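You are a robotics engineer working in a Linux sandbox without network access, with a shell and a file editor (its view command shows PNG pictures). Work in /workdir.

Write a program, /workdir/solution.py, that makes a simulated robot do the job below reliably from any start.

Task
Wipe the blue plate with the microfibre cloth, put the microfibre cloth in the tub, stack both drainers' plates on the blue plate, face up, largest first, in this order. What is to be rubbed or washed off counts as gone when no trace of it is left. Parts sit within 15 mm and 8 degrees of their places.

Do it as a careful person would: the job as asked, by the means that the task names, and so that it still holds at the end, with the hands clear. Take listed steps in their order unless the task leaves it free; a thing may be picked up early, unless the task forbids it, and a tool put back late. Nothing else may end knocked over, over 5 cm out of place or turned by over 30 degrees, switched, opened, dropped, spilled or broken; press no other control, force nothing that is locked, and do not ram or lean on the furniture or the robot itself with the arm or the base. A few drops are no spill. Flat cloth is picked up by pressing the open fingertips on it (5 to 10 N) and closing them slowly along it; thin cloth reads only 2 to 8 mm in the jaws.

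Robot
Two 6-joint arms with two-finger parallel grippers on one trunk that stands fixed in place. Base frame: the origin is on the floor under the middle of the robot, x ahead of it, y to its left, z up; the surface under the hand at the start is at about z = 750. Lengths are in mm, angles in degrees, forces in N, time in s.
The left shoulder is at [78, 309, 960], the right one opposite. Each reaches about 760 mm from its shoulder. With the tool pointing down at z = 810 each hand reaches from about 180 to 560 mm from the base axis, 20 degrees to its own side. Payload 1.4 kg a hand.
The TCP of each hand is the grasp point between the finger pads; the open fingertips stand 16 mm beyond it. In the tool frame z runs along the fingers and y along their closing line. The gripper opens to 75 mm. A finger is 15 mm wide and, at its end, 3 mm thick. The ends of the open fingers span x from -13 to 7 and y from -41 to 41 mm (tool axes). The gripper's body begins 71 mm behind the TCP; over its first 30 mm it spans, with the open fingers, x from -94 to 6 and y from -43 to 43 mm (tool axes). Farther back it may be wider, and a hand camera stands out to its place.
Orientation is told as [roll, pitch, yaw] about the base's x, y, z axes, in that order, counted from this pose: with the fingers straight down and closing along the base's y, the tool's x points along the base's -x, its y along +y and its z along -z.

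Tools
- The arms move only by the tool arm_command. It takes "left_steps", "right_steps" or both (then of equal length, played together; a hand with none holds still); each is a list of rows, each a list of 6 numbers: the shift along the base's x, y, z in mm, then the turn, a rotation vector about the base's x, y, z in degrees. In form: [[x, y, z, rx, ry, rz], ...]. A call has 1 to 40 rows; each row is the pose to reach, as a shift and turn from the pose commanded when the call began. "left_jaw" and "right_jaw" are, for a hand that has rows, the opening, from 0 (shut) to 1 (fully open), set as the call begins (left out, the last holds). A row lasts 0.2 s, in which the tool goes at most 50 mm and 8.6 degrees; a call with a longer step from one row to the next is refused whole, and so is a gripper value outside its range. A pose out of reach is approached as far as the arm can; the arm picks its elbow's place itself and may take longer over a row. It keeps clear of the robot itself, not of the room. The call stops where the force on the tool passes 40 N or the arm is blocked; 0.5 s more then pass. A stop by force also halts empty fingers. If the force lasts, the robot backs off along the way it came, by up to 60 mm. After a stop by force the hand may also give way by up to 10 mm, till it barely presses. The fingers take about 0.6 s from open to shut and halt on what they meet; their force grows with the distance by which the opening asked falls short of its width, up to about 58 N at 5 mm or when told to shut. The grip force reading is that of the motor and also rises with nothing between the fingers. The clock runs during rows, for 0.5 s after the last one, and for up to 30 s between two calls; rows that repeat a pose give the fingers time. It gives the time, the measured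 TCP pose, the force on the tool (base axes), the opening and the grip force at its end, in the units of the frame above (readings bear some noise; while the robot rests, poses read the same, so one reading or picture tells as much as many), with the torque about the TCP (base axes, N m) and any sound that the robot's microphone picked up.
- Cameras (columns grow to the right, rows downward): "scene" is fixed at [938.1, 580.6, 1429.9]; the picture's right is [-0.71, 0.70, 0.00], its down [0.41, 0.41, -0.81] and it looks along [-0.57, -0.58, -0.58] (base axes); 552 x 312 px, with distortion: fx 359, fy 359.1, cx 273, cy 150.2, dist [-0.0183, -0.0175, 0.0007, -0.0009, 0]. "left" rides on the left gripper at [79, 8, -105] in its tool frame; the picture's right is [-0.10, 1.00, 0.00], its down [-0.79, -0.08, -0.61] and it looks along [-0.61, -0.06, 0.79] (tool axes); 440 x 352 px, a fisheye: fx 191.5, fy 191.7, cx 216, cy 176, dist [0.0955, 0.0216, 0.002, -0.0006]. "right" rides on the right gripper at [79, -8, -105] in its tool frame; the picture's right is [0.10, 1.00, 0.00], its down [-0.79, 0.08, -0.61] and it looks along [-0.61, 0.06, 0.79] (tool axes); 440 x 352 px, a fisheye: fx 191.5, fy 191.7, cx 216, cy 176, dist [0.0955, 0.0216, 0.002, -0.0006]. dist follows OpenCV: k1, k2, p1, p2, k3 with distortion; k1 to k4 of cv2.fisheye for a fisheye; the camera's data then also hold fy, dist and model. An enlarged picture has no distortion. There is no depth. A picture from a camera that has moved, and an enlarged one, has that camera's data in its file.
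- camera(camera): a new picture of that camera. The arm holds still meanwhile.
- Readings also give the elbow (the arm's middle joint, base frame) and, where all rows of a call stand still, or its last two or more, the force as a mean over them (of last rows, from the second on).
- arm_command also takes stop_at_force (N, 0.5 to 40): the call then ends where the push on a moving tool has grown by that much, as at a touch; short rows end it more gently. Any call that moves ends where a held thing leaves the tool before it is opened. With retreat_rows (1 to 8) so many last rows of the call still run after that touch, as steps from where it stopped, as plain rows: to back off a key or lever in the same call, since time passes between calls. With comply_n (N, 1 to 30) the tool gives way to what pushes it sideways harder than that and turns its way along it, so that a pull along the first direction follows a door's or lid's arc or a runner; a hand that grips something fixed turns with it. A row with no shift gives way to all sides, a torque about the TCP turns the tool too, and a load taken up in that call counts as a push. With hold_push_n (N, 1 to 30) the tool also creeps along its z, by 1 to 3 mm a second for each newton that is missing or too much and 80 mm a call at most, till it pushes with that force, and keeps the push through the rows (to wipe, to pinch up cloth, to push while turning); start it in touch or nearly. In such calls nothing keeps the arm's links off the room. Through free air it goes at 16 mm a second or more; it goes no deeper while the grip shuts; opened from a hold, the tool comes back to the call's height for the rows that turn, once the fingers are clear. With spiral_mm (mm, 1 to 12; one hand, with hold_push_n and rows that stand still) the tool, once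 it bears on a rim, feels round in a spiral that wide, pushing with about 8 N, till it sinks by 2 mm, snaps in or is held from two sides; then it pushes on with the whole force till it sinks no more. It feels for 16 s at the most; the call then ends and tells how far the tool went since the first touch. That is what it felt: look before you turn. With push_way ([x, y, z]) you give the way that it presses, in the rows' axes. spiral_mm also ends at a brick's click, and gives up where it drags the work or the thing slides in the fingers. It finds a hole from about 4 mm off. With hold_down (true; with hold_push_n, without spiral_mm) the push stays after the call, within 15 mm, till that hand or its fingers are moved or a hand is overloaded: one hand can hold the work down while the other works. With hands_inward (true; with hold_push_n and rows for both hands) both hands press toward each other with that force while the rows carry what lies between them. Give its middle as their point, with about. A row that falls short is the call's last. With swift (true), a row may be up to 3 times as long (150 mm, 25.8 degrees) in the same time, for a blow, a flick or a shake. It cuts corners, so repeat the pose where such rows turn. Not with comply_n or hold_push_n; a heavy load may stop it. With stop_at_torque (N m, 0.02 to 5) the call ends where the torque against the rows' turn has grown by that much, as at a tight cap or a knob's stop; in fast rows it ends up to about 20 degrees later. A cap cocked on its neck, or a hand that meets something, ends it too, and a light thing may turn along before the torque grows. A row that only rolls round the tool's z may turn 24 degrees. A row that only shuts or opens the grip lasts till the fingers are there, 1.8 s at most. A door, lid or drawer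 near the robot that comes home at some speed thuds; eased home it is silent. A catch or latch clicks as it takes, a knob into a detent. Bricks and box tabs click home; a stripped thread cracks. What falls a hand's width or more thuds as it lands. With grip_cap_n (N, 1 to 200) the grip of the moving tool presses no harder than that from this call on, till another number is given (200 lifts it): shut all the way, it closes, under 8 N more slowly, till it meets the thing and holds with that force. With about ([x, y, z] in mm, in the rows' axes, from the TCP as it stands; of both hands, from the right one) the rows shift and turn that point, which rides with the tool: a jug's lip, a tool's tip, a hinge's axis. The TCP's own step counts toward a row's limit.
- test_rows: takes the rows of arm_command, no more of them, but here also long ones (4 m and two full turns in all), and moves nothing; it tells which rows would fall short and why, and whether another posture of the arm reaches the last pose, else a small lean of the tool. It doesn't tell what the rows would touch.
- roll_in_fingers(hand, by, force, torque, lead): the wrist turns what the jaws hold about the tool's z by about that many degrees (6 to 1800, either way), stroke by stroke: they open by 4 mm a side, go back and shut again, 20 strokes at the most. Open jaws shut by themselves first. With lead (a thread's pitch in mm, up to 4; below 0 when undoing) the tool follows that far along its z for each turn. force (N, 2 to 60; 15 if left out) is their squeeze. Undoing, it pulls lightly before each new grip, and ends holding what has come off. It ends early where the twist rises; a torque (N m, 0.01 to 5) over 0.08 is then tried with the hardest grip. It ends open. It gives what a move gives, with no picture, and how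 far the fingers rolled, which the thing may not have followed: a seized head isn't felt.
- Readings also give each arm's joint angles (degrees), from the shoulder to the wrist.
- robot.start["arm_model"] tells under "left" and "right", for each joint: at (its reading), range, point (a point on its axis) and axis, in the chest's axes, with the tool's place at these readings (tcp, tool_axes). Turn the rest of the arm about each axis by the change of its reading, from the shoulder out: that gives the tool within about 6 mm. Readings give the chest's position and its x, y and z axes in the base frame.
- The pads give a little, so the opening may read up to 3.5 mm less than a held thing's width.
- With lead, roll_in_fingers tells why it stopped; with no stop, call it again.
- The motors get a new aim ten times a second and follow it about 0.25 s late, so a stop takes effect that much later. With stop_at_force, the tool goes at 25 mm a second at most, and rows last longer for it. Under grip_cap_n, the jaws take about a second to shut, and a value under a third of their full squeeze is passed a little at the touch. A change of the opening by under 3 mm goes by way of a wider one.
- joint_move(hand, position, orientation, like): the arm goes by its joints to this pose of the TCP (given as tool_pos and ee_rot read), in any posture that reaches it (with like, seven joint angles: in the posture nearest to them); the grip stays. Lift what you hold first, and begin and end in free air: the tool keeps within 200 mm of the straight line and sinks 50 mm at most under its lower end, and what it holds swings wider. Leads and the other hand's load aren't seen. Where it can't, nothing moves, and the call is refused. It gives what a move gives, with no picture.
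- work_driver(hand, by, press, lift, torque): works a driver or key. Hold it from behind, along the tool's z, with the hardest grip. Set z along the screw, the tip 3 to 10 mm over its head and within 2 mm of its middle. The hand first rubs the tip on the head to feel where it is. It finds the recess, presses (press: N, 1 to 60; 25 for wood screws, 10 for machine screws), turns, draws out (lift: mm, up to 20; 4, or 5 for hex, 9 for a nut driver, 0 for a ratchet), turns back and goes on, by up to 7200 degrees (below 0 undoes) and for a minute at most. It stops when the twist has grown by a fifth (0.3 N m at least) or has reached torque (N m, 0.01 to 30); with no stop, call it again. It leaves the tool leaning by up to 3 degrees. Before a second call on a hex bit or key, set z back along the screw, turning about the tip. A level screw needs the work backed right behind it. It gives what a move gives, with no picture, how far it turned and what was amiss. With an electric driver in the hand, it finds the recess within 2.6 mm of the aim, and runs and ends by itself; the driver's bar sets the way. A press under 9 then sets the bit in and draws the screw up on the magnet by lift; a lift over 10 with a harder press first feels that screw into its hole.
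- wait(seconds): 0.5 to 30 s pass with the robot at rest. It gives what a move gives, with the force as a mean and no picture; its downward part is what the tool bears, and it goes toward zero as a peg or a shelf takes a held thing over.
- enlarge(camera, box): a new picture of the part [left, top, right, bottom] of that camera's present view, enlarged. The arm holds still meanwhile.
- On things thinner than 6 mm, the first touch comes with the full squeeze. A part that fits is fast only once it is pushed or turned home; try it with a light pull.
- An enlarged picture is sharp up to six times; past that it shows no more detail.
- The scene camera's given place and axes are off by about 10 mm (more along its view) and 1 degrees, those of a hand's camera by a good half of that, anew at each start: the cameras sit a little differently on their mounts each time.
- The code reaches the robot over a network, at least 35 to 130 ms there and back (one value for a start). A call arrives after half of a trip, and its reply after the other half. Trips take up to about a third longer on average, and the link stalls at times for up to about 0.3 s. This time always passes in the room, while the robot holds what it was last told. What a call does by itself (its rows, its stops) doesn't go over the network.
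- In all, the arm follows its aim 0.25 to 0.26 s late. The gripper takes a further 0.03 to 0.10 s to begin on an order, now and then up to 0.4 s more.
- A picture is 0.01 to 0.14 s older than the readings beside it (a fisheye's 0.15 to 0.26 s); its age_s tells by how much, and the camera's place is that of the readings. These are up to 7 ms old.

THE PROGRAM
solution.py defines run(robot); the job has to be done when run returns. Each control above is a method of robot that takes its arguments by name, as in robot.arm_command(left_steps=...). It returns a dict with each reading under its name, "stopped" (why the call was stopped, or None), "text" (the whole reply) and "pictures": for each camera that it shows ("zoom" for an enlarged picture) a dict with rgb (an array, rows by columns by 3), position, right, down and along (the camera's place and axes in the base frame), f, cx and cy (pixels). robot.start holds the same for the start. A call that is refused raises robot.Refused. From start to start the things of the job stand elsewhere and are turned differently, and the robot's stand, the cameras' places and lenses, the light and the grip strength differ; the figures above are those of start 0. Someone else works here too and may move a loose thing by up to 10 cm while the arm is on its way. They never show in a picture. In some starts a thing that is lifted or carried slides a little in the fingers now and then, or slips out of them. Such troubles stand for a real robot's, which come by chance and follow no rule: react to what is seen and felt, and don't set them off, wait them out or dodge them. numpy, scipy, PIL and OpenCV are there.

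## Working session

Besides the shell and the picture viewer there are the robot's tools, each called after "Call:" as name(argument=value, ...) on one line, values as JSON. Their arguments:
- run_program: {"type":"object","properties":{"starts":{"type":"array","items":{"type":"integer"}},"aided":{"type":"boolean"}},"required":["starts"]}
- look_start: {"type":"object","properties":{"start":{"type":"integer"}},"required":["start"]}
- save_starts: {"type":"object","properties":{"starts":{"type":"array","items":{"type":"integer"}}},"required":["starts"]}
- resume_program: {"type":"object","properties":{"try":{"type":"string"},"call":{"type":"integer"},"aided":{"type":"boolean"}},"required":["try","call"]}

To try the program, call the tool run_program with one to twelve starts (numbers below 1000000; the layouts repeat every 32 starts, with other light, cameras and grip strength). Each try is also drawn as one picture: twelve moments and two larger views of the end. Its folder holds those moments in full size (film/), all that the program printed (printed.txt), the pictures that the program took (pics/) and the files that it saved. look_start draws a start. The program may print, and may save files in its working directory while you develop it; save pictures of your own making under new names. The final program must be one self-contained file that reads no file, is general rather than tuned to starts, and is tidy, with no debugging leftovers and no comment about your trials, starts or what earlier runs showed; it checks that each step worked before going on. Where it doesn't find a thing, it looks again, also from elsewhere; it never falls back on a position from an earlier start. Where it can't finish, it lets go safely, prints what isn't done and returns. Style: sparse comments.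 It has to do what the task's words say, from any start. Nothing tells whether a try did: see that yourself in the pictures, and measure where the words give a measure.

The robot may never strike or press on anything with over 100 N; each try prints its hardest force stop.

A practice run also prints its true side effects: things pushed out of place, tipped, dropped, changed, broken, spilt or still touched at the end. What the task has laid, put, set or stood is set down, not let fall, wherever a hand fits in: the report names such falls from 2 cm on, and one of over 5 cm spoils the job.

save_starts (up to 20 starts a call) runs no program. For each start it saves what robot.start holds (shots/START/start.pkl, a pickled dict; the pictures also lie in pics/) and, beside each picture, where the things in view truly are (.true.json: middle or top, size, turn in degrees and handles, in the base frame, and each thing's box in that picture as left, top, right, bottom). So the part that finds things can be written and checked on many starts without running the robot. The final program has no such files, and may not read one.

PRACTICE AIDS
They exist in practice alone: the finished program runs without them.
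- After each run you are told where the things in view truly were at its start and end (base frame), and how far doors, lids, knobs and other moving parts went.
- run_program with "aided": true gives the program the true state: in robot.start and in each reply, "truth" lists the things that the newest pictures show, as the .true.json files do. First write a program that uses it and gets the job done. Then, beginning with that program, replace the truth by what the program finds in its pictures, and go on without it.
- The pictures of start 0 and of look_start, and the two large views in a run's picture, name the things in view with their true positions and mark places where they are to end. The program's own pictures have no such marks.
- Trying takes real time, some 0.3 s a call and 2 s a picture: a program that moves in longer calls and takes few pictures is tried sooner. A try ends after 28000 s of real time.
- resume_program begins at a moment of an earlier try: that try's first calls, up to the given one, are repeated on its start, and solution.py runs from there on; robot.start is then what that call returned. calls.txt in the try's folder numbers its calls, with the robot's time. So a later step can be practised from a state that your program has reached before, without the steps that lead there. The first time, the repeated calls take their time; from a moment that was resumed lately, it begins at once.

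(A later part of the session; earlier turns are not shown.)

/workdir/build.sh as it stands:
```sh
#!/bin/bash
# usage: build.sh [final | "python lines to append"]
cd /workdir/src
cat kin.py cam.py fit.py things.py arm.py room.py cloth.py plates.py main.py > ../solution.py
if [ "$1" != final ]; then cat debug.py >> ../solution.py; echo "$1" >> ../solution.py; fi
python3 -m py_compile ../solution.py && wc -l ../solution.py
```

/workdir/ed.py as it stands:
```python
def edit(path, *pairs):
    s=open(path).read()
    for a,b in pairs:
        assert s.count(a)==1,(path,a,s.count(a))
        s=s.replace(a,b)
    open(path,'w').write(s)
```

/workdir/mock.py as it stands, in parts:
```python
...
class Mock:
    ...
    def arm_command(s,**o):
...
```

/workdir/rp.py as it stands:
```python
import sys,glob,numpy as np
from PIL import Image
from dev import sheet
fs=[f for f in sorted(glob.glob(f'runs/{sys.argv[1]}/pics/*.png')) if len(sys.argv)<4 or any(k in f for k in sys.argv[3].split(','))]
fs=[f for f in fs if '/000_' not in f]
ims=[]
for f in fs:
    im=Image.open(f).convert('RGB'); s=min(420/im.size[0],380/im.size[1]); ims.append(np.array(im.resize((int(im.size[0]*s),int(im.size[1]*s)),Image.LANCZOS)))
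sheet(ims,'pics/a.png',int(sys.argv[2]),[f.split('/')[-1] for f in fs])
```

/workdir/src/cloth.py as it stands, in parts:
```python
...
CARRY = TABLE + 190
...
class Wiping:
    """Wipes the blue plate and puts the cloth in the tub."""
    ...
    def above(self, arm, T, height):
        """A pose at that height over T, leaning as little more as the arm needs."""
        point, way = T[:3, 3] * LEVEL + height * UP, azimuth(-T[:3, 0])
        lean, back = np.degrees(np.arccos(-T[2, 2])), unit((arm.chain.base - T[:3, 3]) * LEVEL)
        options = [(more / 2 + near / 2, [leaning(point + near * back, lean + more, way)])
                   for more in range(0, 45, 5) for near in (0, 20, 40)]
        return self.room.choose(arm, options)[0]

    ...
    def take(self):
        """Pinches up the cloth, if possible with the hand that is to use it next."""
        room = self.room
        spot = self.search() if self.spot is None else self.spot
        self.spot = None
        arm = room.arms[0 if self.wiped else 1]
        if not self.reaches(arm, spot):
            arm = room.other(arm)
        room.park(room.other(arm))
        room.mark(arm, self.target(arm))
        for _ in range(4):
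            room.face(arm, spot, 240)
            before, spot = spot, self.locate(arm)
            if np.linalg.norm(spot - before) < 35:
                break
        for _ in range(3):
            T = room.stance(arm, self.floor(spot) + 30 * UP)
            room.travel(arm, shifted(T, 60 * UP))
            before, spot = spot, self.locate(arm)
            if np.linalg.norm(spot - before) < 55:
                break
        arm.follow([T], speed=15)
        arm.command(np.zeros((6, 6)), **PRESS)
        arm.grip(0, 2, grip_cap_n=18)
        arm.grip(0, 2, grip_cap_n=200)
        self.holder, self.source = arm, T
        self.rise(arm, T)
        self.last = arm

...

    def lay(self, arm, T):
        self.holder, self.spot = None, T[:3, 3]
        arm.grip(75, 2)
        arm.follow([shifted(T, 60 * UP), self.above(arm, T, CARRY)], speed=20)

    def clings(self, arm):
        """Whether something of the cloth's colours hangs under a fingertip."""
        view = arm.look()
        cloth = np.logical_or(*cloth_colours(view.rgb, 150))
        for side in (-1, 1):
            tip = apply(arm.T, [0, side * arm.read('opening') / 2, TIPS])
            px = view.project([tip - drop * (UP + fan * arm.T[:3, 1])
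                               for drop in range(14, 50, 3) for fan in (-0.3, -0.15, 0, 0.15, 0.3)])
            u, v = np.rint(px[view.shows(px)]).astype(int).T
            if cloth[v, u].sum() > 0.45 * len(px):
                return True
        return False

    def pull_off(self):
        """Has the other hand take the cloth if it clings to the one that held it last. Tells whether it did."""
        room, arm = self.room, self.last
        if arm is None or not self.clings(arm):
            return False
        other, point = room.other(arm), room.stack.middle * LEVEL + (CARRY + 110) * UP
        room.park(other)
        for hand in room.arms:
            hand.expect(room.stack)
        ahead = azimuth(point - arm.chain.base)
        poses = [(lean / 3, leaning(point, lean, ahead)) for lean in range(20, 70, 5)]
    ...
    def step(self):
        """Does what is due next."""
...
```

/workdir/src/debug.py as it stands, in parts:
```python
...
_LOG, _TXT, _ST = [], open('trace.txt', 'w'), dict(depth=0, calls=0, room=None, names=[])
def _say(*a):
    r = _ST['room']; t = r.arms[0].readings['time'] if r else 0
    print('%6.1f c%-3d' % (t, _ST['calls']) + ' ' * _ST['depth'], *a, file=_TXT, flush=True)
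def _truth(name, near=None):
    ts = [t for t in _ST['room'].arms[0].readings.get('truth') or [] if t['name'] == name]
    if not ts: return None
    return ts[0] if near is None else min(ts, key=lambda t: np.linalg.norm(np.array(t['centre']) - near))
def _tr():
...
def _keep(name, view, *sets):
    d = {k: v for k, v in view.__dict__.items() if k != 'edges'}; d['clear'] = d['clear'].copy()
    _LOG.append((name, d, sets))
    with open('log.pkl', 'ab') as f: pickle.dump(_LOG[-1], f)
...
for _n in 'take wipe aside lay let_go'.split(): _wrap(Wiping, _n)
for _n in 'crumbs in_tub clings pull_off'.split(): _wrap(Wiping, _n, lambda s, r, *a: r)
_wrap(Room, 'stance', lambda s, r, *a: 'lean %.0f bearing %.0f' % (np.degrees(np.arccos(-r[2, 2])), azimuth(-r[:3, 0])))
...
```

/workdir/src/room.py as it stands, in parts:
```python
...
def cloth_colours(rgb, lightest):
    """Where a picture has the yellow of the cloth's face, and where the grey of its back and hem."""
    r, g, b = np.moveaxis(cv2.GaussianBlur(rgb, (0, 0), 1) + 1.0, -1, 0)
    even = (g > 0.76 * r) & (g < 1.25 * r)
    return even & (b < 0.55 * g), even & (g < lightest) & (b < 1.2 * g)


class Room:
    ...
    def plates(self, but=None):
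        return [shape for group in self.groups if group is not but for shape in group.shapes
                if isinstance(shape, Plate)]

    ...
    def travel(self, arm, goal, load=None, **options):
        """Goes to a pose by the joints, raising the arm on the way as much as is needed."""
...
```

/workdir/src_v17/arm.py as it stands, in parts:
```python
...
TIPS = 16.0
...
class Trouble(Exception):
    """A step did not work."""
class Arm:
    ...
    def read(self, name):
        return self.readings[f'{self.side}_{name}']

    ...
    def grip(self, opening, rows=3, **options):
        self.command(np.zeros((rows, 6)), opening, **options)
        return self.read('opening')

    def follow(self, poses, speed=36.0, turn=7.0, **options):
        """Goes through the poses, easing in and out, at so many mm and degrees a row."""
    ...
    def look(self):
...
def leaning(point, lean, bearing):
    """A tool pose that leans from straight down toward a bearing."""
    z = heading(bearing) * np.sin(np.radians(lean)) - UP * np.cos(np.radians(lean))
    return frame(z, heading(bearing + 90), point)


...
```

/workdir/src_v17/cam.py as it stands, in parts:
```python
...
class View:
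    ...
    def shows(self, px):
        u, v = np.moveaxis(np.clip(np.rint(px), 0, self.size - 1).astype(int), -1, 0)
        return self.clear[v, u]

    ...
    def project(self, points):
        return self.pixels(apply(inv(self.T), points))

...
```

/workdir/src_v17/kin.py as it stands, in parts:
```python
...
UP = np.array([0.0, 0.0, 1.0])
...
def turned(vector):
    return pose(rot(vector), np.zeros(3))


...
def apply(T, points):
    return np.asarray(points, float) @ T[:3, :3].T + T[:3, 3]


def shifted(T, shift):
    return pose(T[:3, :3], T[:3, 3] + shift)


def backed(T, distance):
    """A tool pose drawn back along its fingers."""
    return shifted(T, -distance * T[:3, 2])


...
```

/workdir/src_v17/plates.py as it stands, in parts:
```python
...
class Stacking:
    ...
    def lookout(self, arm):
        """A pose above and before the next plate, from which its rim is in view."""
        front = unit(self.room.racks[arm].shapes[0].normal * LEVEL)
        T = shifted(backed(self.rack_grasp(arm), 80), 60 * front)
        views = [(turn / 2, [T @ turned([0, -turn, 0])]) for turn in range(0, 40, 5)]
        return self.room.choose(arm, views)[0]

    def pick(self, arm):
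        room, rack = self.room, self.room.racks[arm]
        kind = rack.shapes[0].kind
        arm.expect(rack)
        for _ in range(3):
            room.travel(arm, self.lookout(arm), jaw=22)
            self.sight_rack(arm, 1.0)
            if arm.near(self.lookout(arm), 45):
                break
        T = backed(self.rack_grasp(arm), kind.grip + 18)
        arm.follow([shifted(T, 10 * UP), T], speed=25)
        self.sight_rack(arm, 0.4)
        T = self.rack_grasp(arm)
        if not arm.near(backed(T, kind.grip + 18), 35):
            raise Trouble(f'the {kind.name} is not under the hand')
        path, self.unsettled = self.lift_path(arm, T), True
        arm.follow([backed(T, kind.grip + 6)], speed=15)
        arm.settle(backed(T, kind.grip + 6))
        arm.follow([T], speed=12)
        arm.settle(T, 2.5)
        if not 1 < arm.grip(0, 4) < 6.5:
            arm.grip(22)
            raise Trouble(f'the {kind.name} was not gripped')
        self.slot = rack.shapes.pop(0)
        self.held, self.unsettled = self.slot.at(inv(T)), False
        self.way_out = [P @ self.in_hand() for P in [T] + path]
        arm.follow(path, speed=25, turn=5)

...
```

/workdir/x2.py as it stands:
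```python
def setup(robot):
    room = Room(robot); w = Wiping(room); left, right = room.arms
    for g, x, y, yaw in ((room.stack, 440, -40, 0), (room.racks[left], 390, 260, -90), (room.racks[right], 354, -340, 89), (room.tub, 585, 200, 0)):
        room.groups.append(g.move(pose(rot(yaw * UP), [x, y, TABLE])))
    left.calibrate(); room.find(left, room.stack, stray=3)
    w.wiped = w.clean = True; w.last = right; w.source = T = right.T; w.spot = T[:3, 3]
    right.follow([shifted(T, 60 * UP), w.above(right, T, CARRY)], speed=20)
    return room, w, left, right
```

```bash
cd /workdir && cat > x1.py <<'E'
def run(robot):
    Z = [[0] * 6]
    def top(tag, r):
        t = [t for t in robot.camera(camera='right').get('truth') or [] if t['name'] == 'microfibre cloth']
        print(tag, r['right_tool_pos'], r['right_opening'], t and (t[0]['centre'], t[0]['top_z']))
    robot.enlarge(camera='right', box=[170, 100, 270, 190])
    if MODE == 'slow':
        for mm in (6, 10, 14, 18, 24, 32):
            r = robot.arm_command(right_steps=Z * 2, right_jaw=mm / 75)
            if mm in (10, 18, 32): robot.enlarge(camera='right', box=[170, 100, 270, 190])
    if MODE == 'press':
        robot.arm_command(right_steps=Z * 8, hold_push_n=5, push_way=[0, 0, -1])
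        robot.arm_command(right_steps=[[0, 0, 5 * k, 0, 0, 0] for k in range(1, 5)], right_jaw=1)
    top(MODE, robot.arm_command(right_steps=[[0, 0, 15 * k, 0, 0, 0] for k in range(1, 8)]))
MODE = 'slow'
E
./build.sh final; cat x1.py >> solution.py
```

```text
1422 ../solution.py
```

Call:
resume_program(try="019_start55", call=39, aided=true)

```text
start 55: the program ran to its end; ended at 82 s after 12 calls; force stops 0; side effects: cloth is still touched; picture: runs/030_start55/film.png
truly, at the start (base frame, mm): microfibre cloth middle [577.0, -271.0, 767.0], its own corners [[469.0, -238.0, 756.0], [576.0, -273.0, 753.0], [626.0, -313.0, 753.0], [579.0, -275.0, 791.0]], 31% lying open; blue plate middle [440.0, -40.0, 765.0], turned -90.0 degrees; cloth tub top [585.0, 200.0, 754.0], turned -90.0 degrees; enamel plate middle [390.0, 363.0, 848.0], turned -65.0 degrees; enamel plate middle [352.0, -444.0, 848.0], turned 114.0 degrees; snack plate middle [390.0, 311.0, 833.0], turned -65.0 degrees; snack plate middle [390.0, 267.0, 833.0], turned -65.0 degrees; snack plate middle [353.0, -392.0, 833.0], turned 114.0 degrees; cake plate middle [390.0, 216.0, 819.0], turned -65.0 degrees; cake plate middle [354.0, -341.0, 819.0], turned 114.0 degrees; sambal dish middle [390.0, 166.0, 803.0], turned -65.0 degrees; sambal dish middle [355.0, -291.0, 803.0], turned 113.0 degrees; plate drainer middle [390.0, 260.0, 828.0], turned -90.0 degrees; plate drainer middle [354.0, -340.0, 828.0], turned 89.0 degrees
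truly, at the end (base frame, mm): microfibre cloth middle [435.0, -51.0, 796.0], its own corners [[377.0, -49.0, 762.0], [435.0, -57.0, 805.0], [438.0, -124.0, 770.0], [439.0, -49.0, 896.0]], 22% lying open; blue plate middle [440.0, -40.0, 765.0], turned -90.0 degrees; cloth tub top [585.0, 200.0, 754.0], turned -90.0 degrees; enamel plate middle [390.0, 363.0, 848.0], turned -65.0 degrees; enamel plate middle [352.0, -444.0, 848.0], turned 114.0 degrees; snack plate middle [390.0, 311.0, 833.0], turned -65.0 degrees; snack plate middle [390.0, 267.0, 833.0], turned -65.0 degrees; snack plate middle [353.0, -392.0, 833.0], turned 114.0 degrees; cake plate middle [390.0, 216.0, 819.0], turned -65.0 degrees; cake plate middle [354.0, -341.0, 819.0], turned 114.0 degrees; sambal dish middle [390.0, 166.0, 803.0], turned -65.0 degrees; sambal dish middle [355.0, -291.0, 803.0], turned 113.0 degrees; hanging loop middle [418.0, -111.0, 768.0]; plate drainer middle [390.0, 260.0, 828.0], turned -90.0 degrees; tub middle [585.0, 200.0, 772.0], turned -90.0 degrees; plate drainer middle [354.0, -340.0, 828.0], turned 89.0 degrees
slow [426.4, -40.9, 897.1] 32.1 ([435.0, -51.0, 796.0], 896.0)
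```

```bash
cd /workdir && python3 rp.py 030_start55 3 zoom; echo "MODE = 'press'" >> solution.py
```

```text
(no output)
```

Call:
resume_program(try="019_start55", call=39, aided=true)

```text
start 55: the program ran to its end; ended at 77 s after 5 calls; force stops 0; side effects: cloth is still touched; picture: runs/031_start55/film.png
truly, at the start (base frame, mm): microfibre cloth middle [577.0, -271.0, 767.0], its own corners [[469.0, -238.0, 756.0], [576.0, -273.0, 753.0], [626.0, -313.0, 753.0], [579.0, -275.0, 791.0]], 31% lying open; blue plate middle [440.0, -40.0, 765.0], turned -90.0 degrees; cloth tub top [585.0, 200.0, 754.0], turned -90.0 degrees; enamel plate middle [390.0, 363.0, 848.0], turned -65.0 degrees; enamel plate middle [352.0, -444.0, 848.0], turned 114.0 degrees; snack plate middle [390.0, 311.0, 833.0], turned -65.0 degrees; snack plate middle [390.0, 267.0, 833.0], turned -65.0 degrees; snack plate middle [353.0, -392.0, 833.0], turned 114.0 degrees; cake plate middle [390.0, 216.0, 819.0], turned -65.0 degrees; cake plate middle [354.0, -341.0, 819.0], turned 114.0 degrees; sambal dish middle [390.0, 166.0, 803.0], turned -65.0 degrees; sambal dish middle [355.0, -291.0, 803.0], turned 113.0 degrees; plate drainer middle [390.0, 260.0, 828.0], turned -90.0 degrees; plate drainer middle [354.0, -340.0, 828.0], turned 89.0 degrees
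truly, at the end (base frame, mm): microfibre cloth middle [430.0, -52.0, 796.0], its own corners [[376.0, -59.0, 763.0], [433.0, -42.0, 794.0], [445.0, -136.0, 777.0], [411.0, -35.0, 897.0]], 24% lying open; blue plate middle [440.0, -40.0, 765.0], turned -90.0 degrees; cloth tub top [585.0, 200.0, 754.0], turned -90.0 degrees; enamel plate middle [390.0, 363.0, 848.0], turned -65.0 degrees; enamel plate middle [352.0, -444.0, 848.0], turned 114.0 degrees; snack plate middle [390.0, 311.0, 833.0], turned -65.0 degrees; snack plate middle [390.0, 267.0, 833.0], turned -65.0 degrees; snack plate middle [353.0, -392.0, 833.0], turned 114.0 degrees; cake plate middle [390.0, 216.0, 819.0], turned -65.0 degrees; cake plate middle [354.0, -341.0, 819.0], turned 114.0 degrees; sambal dish middle [390.0, 166.0, 803.0], turned -65.0 degrees; sambal dish middle [355.0, -291.0, 803.0], turned 113.0 degrees; hanging loop middle [426.0, -123.0, 774.0]; plate drainer middle [390.0, 260.0, 828.0], turned -90.0 degrees; tub middle [585.0, 200.0, 772.0], turned -90.0 degrees; plate drainer middle [354.0, -340.0, 828.0], turned 89.0 degrees
press [425.6, -41.2, 900.2] 74.9 ([430.0, -52.0, 796.0], 897.0)
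```

View /workdir/pics/a.png

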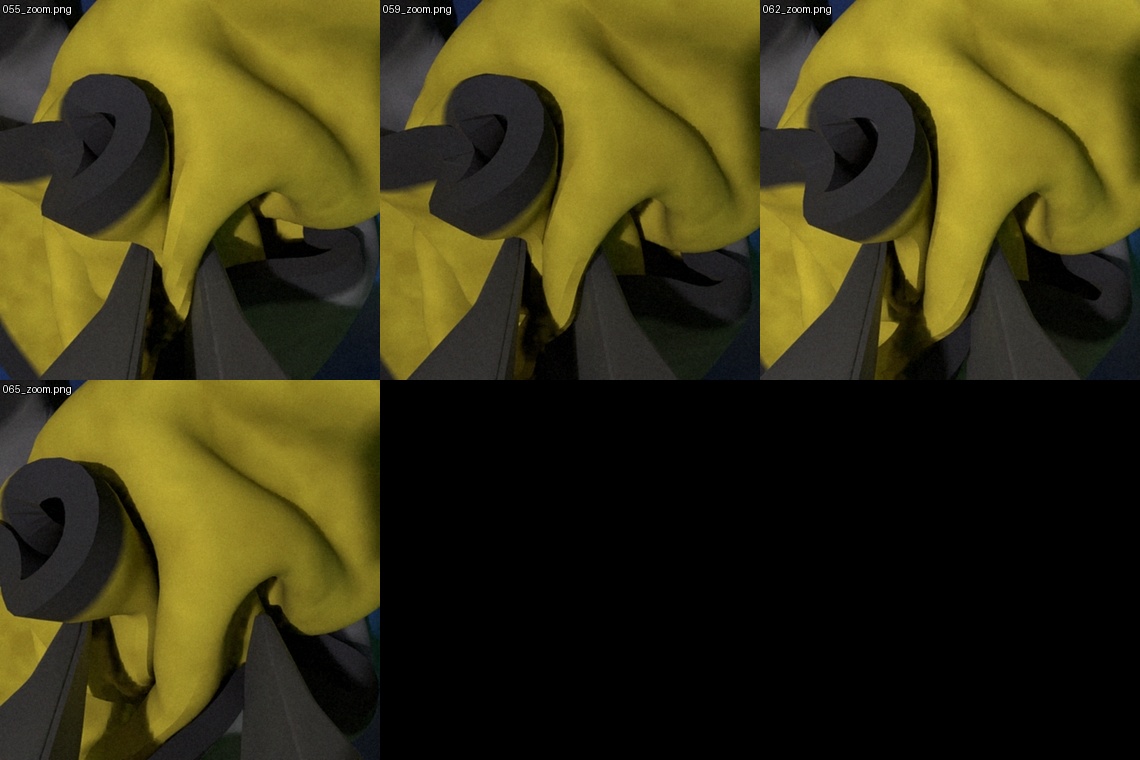

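```bash
cd /workdir && cat > x1.py <<'E'
def run(robot):
    Z = [[0] * 6]
    def top(tag, r):
        t = [t for t in robot.camera(camera='right').get('truth') or [] if t['name'] == 'microfibre cloth']
        print(tag, r['right_tool_pos'], r['right_opening'], r['right_finger_force'], t and (t[0]['centre'], t[0]['top_z']))
    if CAP: top('cap', robot.arm_command(right_steps=Z * 2, right_jaw=0, grip_cap_n=CAP))
    top('up', robot.arm_command(right_steps=[[0, 0, 25 * k, 0, 0, 0] for k in range(1, 6)]))
    for k in range(2):
        r = robot.arm_command(right_steps=[[-10 * k, -20 * k, 0, 0, 0, 0] for k in (1, 2, 3, 4, 5, 4, 3, 2, 1, 0)])
    top('swung', r)
    top('down', robot.arm_command(right_steps=[[0, 0, -15 * k, 0, 0, 0] for k in range(1, 6)]))
    robot.arm_command(right_steps=Z * 2, right_jaw=1)
    top('end', robot.arm_command(right_steps=[[0, 0, 15 * k, 0, 0, 0] for k in range(1, 8)]))
CAP = 0
E
./build.sh final; cat x1.py >> solution.py
```

```text
1422 ../solution.py
```

Call:
resume_program(try="019_start55", call=30, aided=true)

```text
start 55: the program ran to its end; ended at 72 s after 10 calls; force stops 0; side effects: none; picture: runs/032_start55/film.png
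truly, at the start (base frame, mm): microfibre cloth middle [577.0, -271.0, 767.0], its own corners [[469.0, -238.0, 756.0], [576.0, -273.0, 753.0], [626.0, -313.0, 753.0], [579.0, -275.0, 791.0]], 31% lying open; blue plate middle [440.0, -40.0, 765.0], turned -90.0 degrees; cloth tub top [585.0, 200.0, 754.0], turned -90.0 degrees; enamel plate middle [390.0, 363.0, 848.0], turned -65.0 degrees; enamel plate middle [352.0, -444.0, 848.0], turned 114.0 degrees; snack plate middle [390.0, 311.0, 833.0], turned -65.0 degrees; snack plate middle [390.0, 267.0, 833.0], turned -65.0 degrees; snack plate middle [353.0, -392.0, 833.0], turned 114.0 degrees; cake plate middle [390.0, 216.0, 819.0], turned -65.0 degrees; cake plate middle [354.0, -341.0, 819.0], turned 114.0 degrees; sambal dish middle [390.0, 166.0, 803.0], turned -65.0 degrees; sambal dish middle [355.0, -291.0, 803.0], turned 113.0 degrees; plate drainer middle [390.0, 260.0, 828.0], turned -90.0 degrees; plate drainer middle [354.0, -340.0, 828.0], turned 89.0 degrees
truly, at the end (base frame, mm): microfibre cloth middle [428.0, -46.0, 782.0], its own corners [[356.0, -109.0, 780.0], [424.0, -32.0, 801.0], [430.0, -132.0, 778.0], [443.0, -44.0, 834.0]], 28% lying open; blue plate middle [440.0, -40.0, 765.0], turned -90.0 degrees; cloth tub top [585.0, 200.0, 754.0], turned -90.0 degrees; enamel plate middle [390.0, 363.0, 848.0], turned -65.0 degrees; enamel plate middle [352.0, -444.0, 848.0], turned 114.0 degrees; snack plate middle [390.0, 311.0, 833.0], turned -65.0 degrees; snack plate middle [390.0, 267.0, 833.0], turned -65.0 degrees; snack plate middle [353.0, -392.0, 833.0], turned 114.0 degrees; cake plate middle [390.0, 216.0, 819.0], turned -65.0 degrees; cake plate middle [354.0, -341.0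, 819.0], turned 114.0 degrees; sambal dish middle [390.0, 166.0, 803.0], turned -65.0 degrees; sambal dish middle [355.0, -291.0, 803.0], turned 113.0 degrees; hanging loop middle [423.0, -148.0, 779.0]; plate drainer middle [390.0, 260.0, 828.0], turned -90.0 degrees; plate drainer middle [354.0, -340.0, 828.0], turned 89.0 degrees; tub middle [585.0, 200.0, 772.0], turned -90.0 degrees
up [418.1, -57.1, 879.5] 8.0 51.0 ([421.0, -58.0, 824.0], 894.0)
swung [417.9, -54.9, 890.1] 8.1 51.4 ([422.0, -55.0, 834.0], 906.0)
down [421.4, -51.3, 822.4] 8.1 51.4 ([426.0, -48.0, 784.0], 838.0)
end [416.6, -55.6, 909.9] 75.0 0.0 ([428.0, -46.0, 782.0], 834.0)
```

```bash
cd /workdir && cat > x3.py <<'E'
def run(robot):
    try:
        room, w, left, right = setup(robot)
        P = np.array([440, -40, 1050.])
        right.follow([leaning(P, 35, 36)], speed=20, jaw=30)
        G = backed(leaning(P - 120 * UP + [10, 5, 0], 80, -45), -15)
        room.travel(left, backed(G, 90), jaw=75); left.follow([G], speed=15); left.grip(0, 4, grip_cap_n=200)
        for lean, roll in ((80, 0), (80, -80), (80, 80), (35, 0)):
            T = leaning(P, lean, 36) @ turned([0, 0, roll])
            right.follow([shifted(T, -15 * UP)], speed=20)
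            try:
                right.follow([shifted(T, 60 * UP)], speed=12)
                left.follow([shifted(G, -50 * UP)], speed=12)
                right.follow([shifted(T, 110 * UP)], speed=12)
                right.grip(30, 8)
            except Trouble as e: print(e)
            print(lean, roll, right.T[:3, 3], left.T[:3, 3], right.read('contact_force'), left.read('contact_force'), left.read('opening'), _tr())
            if _truth('microfibre cloth')['top_z'] < right.T[2, 3] - 50: break
            left.follow([G], speed=15)
    except Exception: print(traceback.format_exc()[-900:])
E
./build.sh "$(cat x2.py x3.py)"
```

```text
1549 ../solution.py
```

Call:
resume_program(try="019_start55", call=40, aided=true)

```text
start 55: the program ran to its end; ended at 135 s after 27 calls; force stops 0; side effects: cloth is still touched; picture: runs/033_start55/film.png
truly, at the start (base frame, mm): microfibre cloth middle [577.0, -271.0, 767.0], its own corners [[469.0, -238.0, 756.0], [576.0, -273.0, 753.0], [626.0, -313.0, 753.0], [579.0, -275.0, 791.0]], 31% lying open; blue plate middle [440.0, -40.0, 765.0], turned -90.0 degrees; cloth tub top [585.0, 200.0, 754.0], turned -90.0 degrees; enamel plate middle [390.0, 363.0, 848.0], turned -65.0 degrees; enamel plate middle [352.0, -444.0, 848.0], turned 114.0 degrees; snack plate middle [390.0, 311.0, 833.0], turned -65.0 degrees; snack plate middle [390.0, 267.0, 833.0], turned -65.0 degrees; snack plate middle [353.0, -392.0, 833.0], turned 114.0 degrees; cake plate middle [390.0, 216.0, 819.0], turned -65.0 degrees; cake plate middle [354.0, -341.0, 819.0], turned 114.0 degrees; sambal dish middle [390.0, 166.0, 803.0], turned -65.0 degrees; sambal dish middle [355.0, -291.0, 803.0], turned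 113.0 degrees; plate drainer middle [390.0, 260.0, 828.0], turned -90.0 degrees; plate drainer middle [354.0, -340.0, 828.0], turned 89.0 degrees
truly, at the end (base frame, mm): microfibre cloth middle [449.0, -40.0, 894.0], its own corners [[518.0, -65.0, 867.0], [459.0, -35.0, 766.0], [472.0, -92.0, 832.0], [426.0, -63.0, 1060.0]], 13% lying open; blue plate middle [440.0, -40.0, 765.0], turned -90.0 degrees; cloth tub top [585.0, 200.0, 754.0], turned -90.0 degrees; enamel plate middle [390.0, 363.0, 848.0], turned -65.0 degrees; enamel plate middle [352.0, -444.0, 848.0], turned 114.0 degrees; snack plate middle [390.0, 311.0, 833.0], turned -65.0 degrees; snack plate middle [390.0, 267.0, 833.0], turned -65.0 degrees; snack plate middle [353.0, -392.0, 833.0], turned 114.0 degrees; cake plate middle [390.0, 216.0, 819.0], turned -65.0 degrees; cake plate middle [354.0, -341.0, 819.0], turned 114.0 degrees; sambal dish middle [390.0, 166.0, 803.0], turned -65.0 degrees; sambal dish middle [355.0, -291.0, 803.0], turned 113.0 degrees; hanging loop middle [474.0, -95.0, 813.0]; tub middle [585.0, 200.0, 772.0], turned -90.0 degrees; plate drainer middle [354.0, -340.0, 828.0], turned 89.0 degrees; plate drainer middle [390.0, 260.0, 828.0], turned -90.0 degrees
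the right hand was stopped in row 11 (right hand): the arm was blocked; the commanded pose is now the measured one
80 0 [ 436.2  -55.4 1080.6] [476.7 -61.9 976.7] [0.4, 0.6, -0.7] [0.4, 0.1, 0.5] 5.1 T:cloth [465.0, -59.0, 922.0] top 1090.0 blue [440.0, -40.0]
80 -80 [ 437.8  -45.5 1082.1] [474.6 -57.4 952.1] [-0.4, -0.2, -1.0] [-0.3, -1.2, 0.6] 5.1 T:cloth [461.0, -53.0, 899.0] top 1074.0 blue [440.0, -40.0]
the right hand was stopped in row 11 (right hand): the arm was blocked; the commanded pose is now the measured one
80 80 [ 437.6  -42.2 1077.2] [480.2 -58.2 975.8] [0.2, 0.2, 0.0] [0.3, 0.7, 1.1] 5.1 T:cloth [469.0, -55.0, 921.0] top 1082.0 blue [440.0, -40.0]
the left hand was stopped in row 8 (left hand): the arm was blocked; the commanded pose is now the measured one
35 0 [ 437.8  -57.3 1076.8] [475.8 -58.4 953.9] [1.4, 1.0, -0.3] [0.2, -0.4, 1.0] 5.1 T:cloth [463.0, -53.0, 901.0] top 1069.0 blue [440.0, -40.0]
```

```bash
cd /workdir && cp src_v17/cloth.py src/cloth.py && python3 - <<'E'
from ed import edit
edit('src/cloth.py',
("""        arm.grip(0, 2, grip_cap_n=18)
        arm.grip(0, 2, grip_cap_n=200)
""", """        arm.grip(0, 2, grip_cap_n=18)
"""),
("""            if np.linalg.norm(spot - before) < 35:
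                break
""", """            if np.linalg.norm(spot - before) < 35:
                break
        else:
            raise Trouble('the cloth is not seen lying in one place')
"""),
("""    def lay(self, arm, T):
        self.holder, self.spot = None, T[:3, 3]
        arm.grip(75, 2)
        arm.follow([shifted(T, 60 * UP), self.above(arm, T, CARRY)], speed=20)
""", """    def clings(self, arm):
        \"\"\"Whether something of the cloth's colours hangs under a fingertip.\"\"\"
        view = arm.look()
        cloth = np.logical_or(*cloth_colours(view.rgb, 150))
        for side in (-1, 1):
            tip = apply(arm.T, [0, side * arm.read('opening') / 2, TIPS])
            px = view.project([tip - drop * (UP + fan * arm.T[:3, 1])
                               for drop in range(10, 36, 2) for fan in (-0.3, -0.15, 0, 0.15, 0.3)])
            u, v = np.rint(px[view.shows(px)]).astype(int).T
            if cloth[v, u].sum() > 0.5 * len(px):
                return True
        return False

    def lay(self, arm, T):
        \"\"\"Opens the hand and lifts it. A cloth that comes up with it is let down once more.\"\"\"
        self.holder, self.spot = None, T[:3, 3]
        way_up = [shifted(T, 60 * UP), self.above(arm, T, CARRY)]
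        arm.grip(75, 2)
        arm.follow(way_up, speed=20)
        if self.clings(arm):
            arm.follow([way_up[0], T], speed=20, jaw=20)
            arm.follow(way_up, speed=20, jaw=75)
"""))
edit('src/plates.py', ("room.travel(arm, self.lookout(arm), jaw=22)", "room.travel(arm, self.lookout(arm), jaw=22, grip_cap_n=200)"))
edit('src/debug.py', ("'crumbs in_tub clings pull_off'", "'crumbs in_tub clings'"))
E
cat > x4.py <<'E'
_cl = Wiping.clings
def _cl2(self, arm):
    r = _cl(self, arm); v = _ST['view']
    tips = [apply(arm.T, [0, s * arm.read('opening') / 2, TIPS]) for s in (-1, 1)]
    pts = [np.array([t - d * (UP + f * arm.T[:3, 1]) for d in range(10, 36, 2) for f in (-0.3, -0.15, 0, 0.15, 0.3)]) for t in tips]
    c = np.logical_or(*cloth_colours(v.rgb, 150)); sh = []
    for p in pts:
        px = v.project(p); u, w = np.rint(px[v.shows(px)]).astype(int).T; sh.append('%.2f/%.2f' % (c[w, u].sum() / len(px), len(u) / len(px)))
    _say('cling#%d' % len(_LOG), arm.side, r, sh); _keep('cling %s %s' % (r, sh), v, [p[::3] for p in pts]); return r
Wiping.clings = _cl2
E
cat > x5.py <<'E'
_work = work
def work(room, job):
    if isinstance(job, Stacking):
        job.step(); job.step(); job.step()
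    else: _work(room, job)
E
./build.sh "$(cat x4.py x5.py)"
```

```text
1508 ../solution.py
```

Call:
run_program(starts=[55,60,57,53,59,44], aided=true)

```text
start 55: the program ran to its end; ended at 143 s after 86 calls; force stops 0; side effects: none; picture: runs/034_start55/film.png
truly, at the start (base frame, mm): microfibre cloth middle [577.0, -271.0, 767.0], its own corners [[469.0, -238.0, 756.0], [576.0, -273.0, 753.0], [626.0, -313.0, 753.0], [579.0, -275.0, 791.0]], 31% lying open; blue plate middle [440.0, -40.0, 765.0], turned -90.0 degrees; cloth tub top [585.0, 200.0, 754.0], turned -90.0 degrees; enamel plate middle [390.0, 363.0, 848.0], turned -65.0 degrees; enamel plate middle [352.0, -444.0, 848.0], turned 114.0 degrees; snack plate middle [390.0, 311.0, 833.0], turned -65.0 degrees; snack plate middle [390.0, 267.0, 833.0], turned -65.0 degrees; snack plate middle [353.0, -392.0, 833.0], turned 114.0 degrees; cake plate middle [390.0, 216.0, 819.0], turned -65.0 degrees; cake plate middle [354.0, -341.0, 819.0], turned 114.0 degrees; sambal dish middle [390.0, 166.0, 803.0], turned -65.0 degrees; sambal dish middle [355.0, -291.0, 803.0], turned 113.0 degrees; plate drainer middle [390.0, 260.0, 828.0], turned -90.0 degrees; plate drainer middle [354.0, -340.0, 828.0], turned 89.0 degrees
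truly, at the end (base frame, mm): microfibre cloth middle [575.0, 213.0, 775.0], its own corners [[535.0, 163.0, 758.0], [569.0, 215.0, 789.0], [670.0, 203.0, 777.0], [585.0, 224.0, 813.0]], 28% lying open; blue plate middle [440.0, -40.0, 765.0], turned -90.0 degrees; enamel plate middle [441.0, -44.0, 772.0], turned -36.0 degrees; enamel plate middle [352.0, -444.0, 848.0], turned 114.0 degrees; snack plate middle [390.0, 312.0, 833.0], turned -65.0 degrees; snack plate middle [390.0, 268.0, 833.0], turned -65.0 degrees; snack plate middle [353.0, -392.0, 833.0], turned 114.0 degrees; cake plate middle [390.0, 216.0, 819.0], turned -65.0 degrees; cake plate middle [354.0, -341.0, 819.0], turned 114.0 degrees; sambal dish middle [390.0, 166.0, 803.0], turned -65.0 degrees; sambal dish middle [355.0, -291.0, 803.0], turned 113.0 degrees; plate drainer middle [390.0, 260.0, 828.0], turned -90.0 degrees; plate drainer middle [354.0, -340.0, 828.0], turned 89.0 degrees; tub middle [585.0, 200.0, 772.0], turned -90.0 degrees
Not done: stack the enamel plate, stack the snack plate, stack the snack plate, stack the snack plate, stack the cake plate, stack the cake plate, stack the sambal dish, stack the sambal dish

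start 60: the program ran to its end; ended at 144 s after 85 calls; force stops 0; side effects: none; picture: runs/034_start60/film.png
truly, at the start (base frame, mm): microfibre cloth middle [627.0, -271.0, 767.0], its own corners [[518.0, -238.0, 756.0], [626.0, -274.0, 753.0], [676.0, -313.0, 753.0], [629.0, -275.0, 791.0]], 31% lying open; blue plate middle [490.0, -40.0, 765.0], turned -90.0 degrees; cloth tub top [635.0, 200.0, 754.0], turned -90.0 degrees; enamel plate middle [421.0, 364.0, 848.0], turned -62.0 degrees; enamel plate middle [483.0, -441.0, 848.0], turned 126.0 degrees; snack plate middle [424.0, 312.0, 833.0], turned -62.0 degrees; snack plate middle [426.0, 268.0, 833.0], turned -62.0 degrees; snack plate middle [473.0, -390.0, 833.0], turned 126.0 degrees; cake plate middle [429.0, 217.0, 819.0], turned -62.0 degrees; cake plate middle [464.0, -340.0, 819.0], turned 126.0 degrees; sambal dish middle [432.0, 167.0, 803.0], turned -62.0 degrees; sambal dish middle [454.0, -291.0, 803.0], turned 126.0 degrees; checked towel middle [394.0, -648.0, 777.0], its own corners [[384.0, -630.0, 751.0], [414.0, -743.0, 773.0], [366.0, -654.0, 800.0], [413.0, -518.0, 751.0]], 17% lying open; plate drainer middle [427.0, 260.0, 828.0], turned -87.0 degrees; plate drainer middle [464.0, -339.0, 828.0], turned 101.0 degrees
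truly, at the end (base frame, mm): microfibre cloth middle [617.0, 207.0, 777.0], its own corners [[671.0, 127.0, 758.0], [617.0, 235.0, 767.0], [649.0, 221.0, 773.0], [605.0, 232.0, 822.0]], 24% lying open; blue plate middle [490.0, -40.0, 765.0], turned -90.0 degrees; cloth tub top [635.0, 200.0, 754.0], turned -90.0 degrees; enamel plate middle [492.0, -43.0, 772.0], turned -38.0 degrees; enamel plate middle [483.0, -441.0, 848.0], turned 126.0 degrees; snack plate middle [424.0, 312.0, 833.0], turned -62.0 degrees; snack plate middle [426.0, 268.0, 833.0], turned -62.0 degrees; snack plate middle [473.0, -390.0, 833.0], turned 126.0 degrees; cake plate middle [429.0, 217.0, 819.0], turned -62.0 degrees; cake plate middle [464.0, -340.0, 819.0], turned 126.0 degrees; sambal dish middle [432.0, 167.0, 803.0], turned -62.0 degrees; sambal dish middle [454.0, -291.0, 803.0], turned 126.0 degrees; plate drainer middle [427.0, 261.0, 828.0], turned -87.0 degrees; plate drainer middle [464.0, -339.0, 828.0], turned 101.0 degrees; tub middle [635.0, 200.0, 772.0], turned -90.0 degrees
Not done: stack the enamel plate, stack the snack plate, stack the snack plate, stack the snack plate, stack the cake plate, stack the cake plate, stack the sambal dish, stack the sambal dish

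start 57: the program ran to its end; ended at 166 s after 105 calls; force stops 0; side effects: none; picture: runs/034_start57/film.png
truly, at the start (base frame, mm): microfibre cloth middle [577.0, -271.0, 767.0], its own corners [[468.0, -238.0, 756.0], [576.0, -274.0, 753.0], [626.0, -313.0, 753.0], [579.0, -275.0, 791.0]], 31% lying open; blue plate middle [440.0, -40.0, 765.0], turned -90.0 degrees; cloth tub top [585.0, 200.0, 754.0], turned -90.0 degrees; enamel plate middle [370.0, 362.0, 848.0], turned -66.0 degrees; enamel plate middle [342.0, -455.0, 848.0], turned 113.0 degrees; snack plate middle [370.0, 311.0, 833.0], turned -66.0 degrees; snack plate middle [370.0, 267.0, 833.0], turned -66.0 degrees; snack plate middle [344.0, -403.0, 833.0], turned 113.0 degrees; cake plate middle [369.0, 215.0, 819.0], turned -66.0 degrees; cake plate middle [346.0, -352.0, 819.0], turned 113.0 degrees; sambal dish middle [369.0, 165.0, 803.0], turned -66.0 degrees; sambal dish middle [348.0, -302.0, 803.0], turned 113.0 degrees; plate drainer middle [370.0, 259.0, 828.0], turned -90.0 degrees; plate drainer middle [346.0, -351.0, 828.0], turned 88.0 degrees; tub middle [585.0, 200.0, 772.0], turned -90.0 degrees
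truly, at the end (base frame, mm): microfibre cloth middle [600.0, 208.0, 778.0], its own corners [[541.0, 146.0, 757.0], [587.0, 212.0, 771.0], [638.0, 173.0, 766.0], [562.0, 292.0, 772.0]], 28% lying open; blue plate middle [440.0, -40.0, 765.0], turned -90.0 degrees; enamel plate middle [439.0, -40.0, 772.0], turned -46.0 degrees; enamel plate middle [342.0, -455.0, 848.0], turned 113.0 degrees; snack plate middle [370.0, 311.0, 833.0], turned -65.0 degrees; snack plate middle [370.0, 267.0, 833.0], turned -65.0 degrees; snack plate middle [344.0, -403.0, 833.0], turned 113.0 degrees; cake plate middle [369.0, 215.0, 819.0], turned -65.0 degrees; cake plate middle [346.0, -352.0, 819.0], turned 113.0 degrees; sambal dish middle [369.0, 165.0, 803.0], turned -66.0 degrees; sambal dish middle [348.0, -302.0, 803.0], turned 113.0 degrees; plate drainer middle [370.0, 259.0, 828.0], turned -90.0 degrees; plate drainer middle [346.0, -351.0, 828.0], turned 88.0 degrees; tub middle [585.0, 200.0, 772.0], turned -90.0 degrees; hanging loop middle [614.0, 169.0, 761.0]
Setback: the cloth does not lie in the tub
Not done: stack the enamel plate, stack the snack plate, stack the snack plate, stack the snack plate, stack the cake plate, stack the cake plate, stack the sambal dish, stack the sambal dish

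start 53: the program ran to its end; ended at 178 s after 120 calls; force stops 0; side effects: none; picture: runs/034_start53/film.png
truly, at the start (base frame, mm): microfibre cloth middle [627.0, -171.0, 767.0], its own corners [[519.0, -138.0, 756.0], [626.0, -173.0, 753.0], [676.0, -213.0, 753.0], [629.0, -175.0, 791.0]], 31% lying open; blue plate middle [490.0, 60.0, 765.0], turned -90.0 degrees; cloth tub top [635.0, 300.0, 754.0], turned -90.0 degrees; enamel plate middle [392.0, 461.0, 848.0], turned -55.0 degrees; enamel plate middle [394.0, -344.0, 848.0], turned 114.0 degrees; snack plate middle [401.0, 410.0, 833.0], turned -55.0 degrees; snack plate middle [408.0, 367.0, 833.0], turned -55.0 degrees; snack plate middle [395.0, -292.0, 833.0], turned 114.0 degrees; cake plate middle [417.0, 316.0, 819.0], turned -55.0 degrees; cake plate middle [396.0, -241.0, 819.0], turned 114.0 degrees; sambal dish middle [426.0, 267.0, 803.0], turned -55.0 degrees; sambal dish middle [396.0, -191.0, 803.0], turned 114.0 degrees; checked towel middle [394.0, -548.0, 777.0], its own corners [[384.0, -530.0, 751.0], [414.0, -643.0, 773.0], [366.0, -554.0, 800.0], [414.0, -418.0, 751.0]], 17% lying open; plate drainer middle [410.0, 359.0, 828.0], turned -80.0 degrees; plate drainer middle [396.0, -240.0, 828.0], turned 89.0 degrees
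truly, at the end (base frame, mm): microfibre cloth middle [634.0, 307.0, 776.0], its own corners [[592.0, 214.0, 757.0], [640.0, 301.0, 802.0], [656.0, 321.0, 766.0], [600.0, 339.0, 814.0]], 26% lying open; blue plate middle [487.0, 62.0, 765.0], turned -87.0 degrees; cloth tub top [635.0, 300.0, 754.0], turned -90.0 degrees; enamel plate middle [494.0, 59.0, 772.0], turned -37.0 degrees; enamel plate middle [394.0, -344.0, 848.0], turned 114.0 degrees; snack plate middle [401.0, 410.0, 833.0], turned -56.0 degrees; snack plate middle [408.0, 367.0, 833.0], turned -56.0 degrees; snack plate middle [395.0, -292.0, 833.0], turned 114.0 degrees; cake plate middle [416.0, 316.0, 819.0], turned -56.0 degrees; cake plate middle [396.0, -241.0, 819.0], turned 114.0 degrees; sambal dish middle [425.0, 267.0, 803.0], turned -56.0 degrees; sambal dish middle [396.0, -191.0, 803.0], turned 114.0 degrees; plate drainer middle [396.0, -240.0, 828.0], turned 89.0 degrees; plate drainer middle [409.0, 359.0, 828.0], turned -80.0 degrees; checked towel middle [394.0, -548.0, 777.0], its own corners [[384.0, -530.0, 751.0], [414.0, -643.0, 773.0], [366.0, -554.0, 800.0], [414.0, -418.0, 751.0]], 17% lying open; tub middle [635.0, 300.0, 772.0], turned -90.0 degrees
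Not done: stack the enamel plate, stack the snack plate, stack the snack plate, stack the snack plate, stack the cake plate, stack the cake plate, stack the sambal dish, stack the sambal dish

start 59: the program ran to its end; ended at 142 s after 85 calls; force stops 0; side effects: none; picture: runs/034_start59/film.png
truly, at the start (base frame, mm): microfibre cloth middle [627.0, -321.0, 767.0], its own corners [[518.0, -288.0, 756.0], [626.0, -324.0, 753.0], [676.0, -363.0, 753.0], [629.0, -325.0, 791.0]], 31% lying open; blue plate middle [490.0, -90.0, 765.0], turned -90.0 degrees; cloth tub top [635.0, 150.0, 754.0], turned -90.0 degrees; enamel plate middle [440.0, 313.0, 848.0], turned -65.0 degrees; enamel plate middle [444.0, -499.0, 848.0], turned 118.0 degrees; snack plate middle [440.0, 261.0, 833.0], turned -65.0 degrees; snack plate middle [440.0, 217.0, 833.0], turned -65.0 degrees; snack plate middle [440.0, -447.0, 833.0], turned 118.0 degrees; cake plate middle [440.0, 166.0, 819.0], turned -65.0 degrees; cake plate middle [437.0, -396.0, 819.0], turned 118.0 degrees; sambal dish middle [440.0, 116.0, 803.0], turned -65.0 degrees; sambal dish middle [434.0, -346.0, 803.0], turned 118.0 degrees; plate drainer middle [437.0, -396.0, 828.0], turned 94.0 degrees; checked towel middle [394.0, -698.0, 777.0], its own corners [[384.0, -680.0, 751.0], [414.0, -793.0, 773.0], [366.0, -704.0, 800.0], [413.0, -568.0, 751.0]], 17% lying open; plate drainer middle [440.0, 209.0, 828.0], turned -90.0 degrees
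truly, at the end (base frame, mm): microfibre cloth middle [641.0, 166.0, 778.0], its own corners [[581.0, 109.0, 757.0], [626.0, 145.0, 807.0], [688.0, 184.0, 767.0], [676.0, 149.0, 758.0]], 26% lying open; blue plate middle [490.0, -90.0, 765.0], turned -90.0 degrees; cloth tub top [635.0, 150.0, 754.0], turned -90.0 degrees; enamel plate middle [489.0, -90.0, 772.0], turned -42.0 degrees; enamel plate middle [444.0, -499.0, 848.0], turned 118.0 degrees; snack plate middle [440.0, 261.0, 833.0], turned -65.0 degrees; snack plate middle [440.0, 217.0, 833.0], turned -65.0 degrees; snack plate middle [440.0, -447.0, 833.0], turned 118.0 degrees; cake plate middle [440.0, 166.0, 819.0], turned -65.0 degrees; cake plate middle [437.0, -396.0, 819.0], turned 118.0 degrees; sambal dish middle [440.0, 116.0, 803.0], turned -65.0 degrees; sambal dish middle [434.0, -346.0, 803.0], turned 118.0 degrees; plate drainer middle [440.0, 209.0, 828.0], turned -90.0 degrees; plate drainer middle [437.0, -396.0, 828.0], turned 94.0 degrees
Not done: stack the enamel plate, stack the snack plate, stack the snack plate, stack the snack plate, stack the cake plate, stack the cake plate, stack the sambal dish, stack the sambal dish

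start 44: the program ran to its end; ended at 192 s after 134 calls; force stops 0; side effects: none; picture: runs/034_start44/film.png
truly, at the start (base frame, mm): microfibre cloth middle [577.0, -221.0, 767.0], its own corners [[468.0, -188.0, 756.0], [576.0, -224.0, 753.0], [626.0, -263.0, 753.0], [579.0, -225.0, 791.0]], 31% lying open; blue plate middle [440.0, 10.0, 765.0], turned -90.0 degrees; cloth tub top [585.0, 250.0, 754.0], turned -90.0 degrees; enamel plate middle [388.0, 419.0, 848.0], turned -63.0 degrees; enamel plate middle [358.0, -397.0, 848.0], turned 108.0 degrees; snack plate middle [390.0, 368.0, 833.0], turned -63.0 degrees; snack plate middle [392.0, 324.0, 833.0], turned -63.0 degrees; snack plate middle [364.0, -346.0, 833.0], turned 108.0 degrees; cake plate middle [394.0, 272.0, 819.0], turned -63.0 degrees; cake plate middle [370.0, -295.0, 819.0], turned 108.0 degrees; sambal dish middle [397.0, 222.0, 803.0], turned -63.0 degrees; sambal dish middle [376.0, -245.0, 803.0], turned 108.0 degrees; plate drainer middle [370.0, -294.0, 828.0], turned 83.0 degrees; plate drainer middle [392.0, 316.0, 828.0], turned -88.0 degrees; tub middle [585.0, 250.0, 772.0], turned -90.0 degrees
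truly, at the end (base frame, mm): microfibre cloth middle [580.0, 249.0, 775.0], its own corners [[501.0, 223.0, 757.0], [600.0, 231.0, 769.0], [654.0, 292.0, 795.0], [515.0, 282.0, 757.0]], 29% lying open; blue plate middle [440.0, 10.0, 765.0], turned -90.0 degrees; enamel plate middle [443.0, 7.0, 772.0], turned -42.0 degrees; enamel plate middle [358.0, -397.0, 848.0], turned 108.0 degrees; snack plate middle [390.0, 368.0, 833.0], turned -63.0 degrees; snack plate middle [392.0, 324.0, 833.0], turned -63.0 degrees; snack plate middle [364.0, -346.0, 833.0], turned 108.0 degrees; cake plate middle [394.0, 272.0, 819.0], turned -63.0 degrees; cake plate middle [370.0, -295.0, 819.0], turned 108.0 degrees; sambal dish middle [396.0, 223.0, 803.0], turned -63.0 degrees; sambal dish middle [376.0, -245.0, 803.0], turned 108.0 degrees; plate drainer middle [370.0, -294.0, 828.0], turned 83.0 degrees; plate drainer middle [392.0, 316.0, 828.0], turned -88.0 degrees; tub middle [585.0, 250.0, 772.0], turned -90.0 degrees; checked towel middle [344.0, -598.0, 777.0], its own corners [[334.0, -580.0, 751.0], [364.0, -693.0, 773.0], [316.0, -604.0, 800.0], [363.0, -468.0, 751.0]], 17% lying open; hanging loop middle [649.0, 287.0, 776.0]
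Setback: the cloth is not in sight
Setback: the cloth is not in sight
Setback: no room for the left hand
Setback: no room for the left hand
Setback: no room for the left hand
Not done: stack the enamel plate, stack the snack plate, stack the snack plate, stack the snack plate, stack the cake plate, stack the cake plate, stack the sambal dish, stack the sambal dish
```

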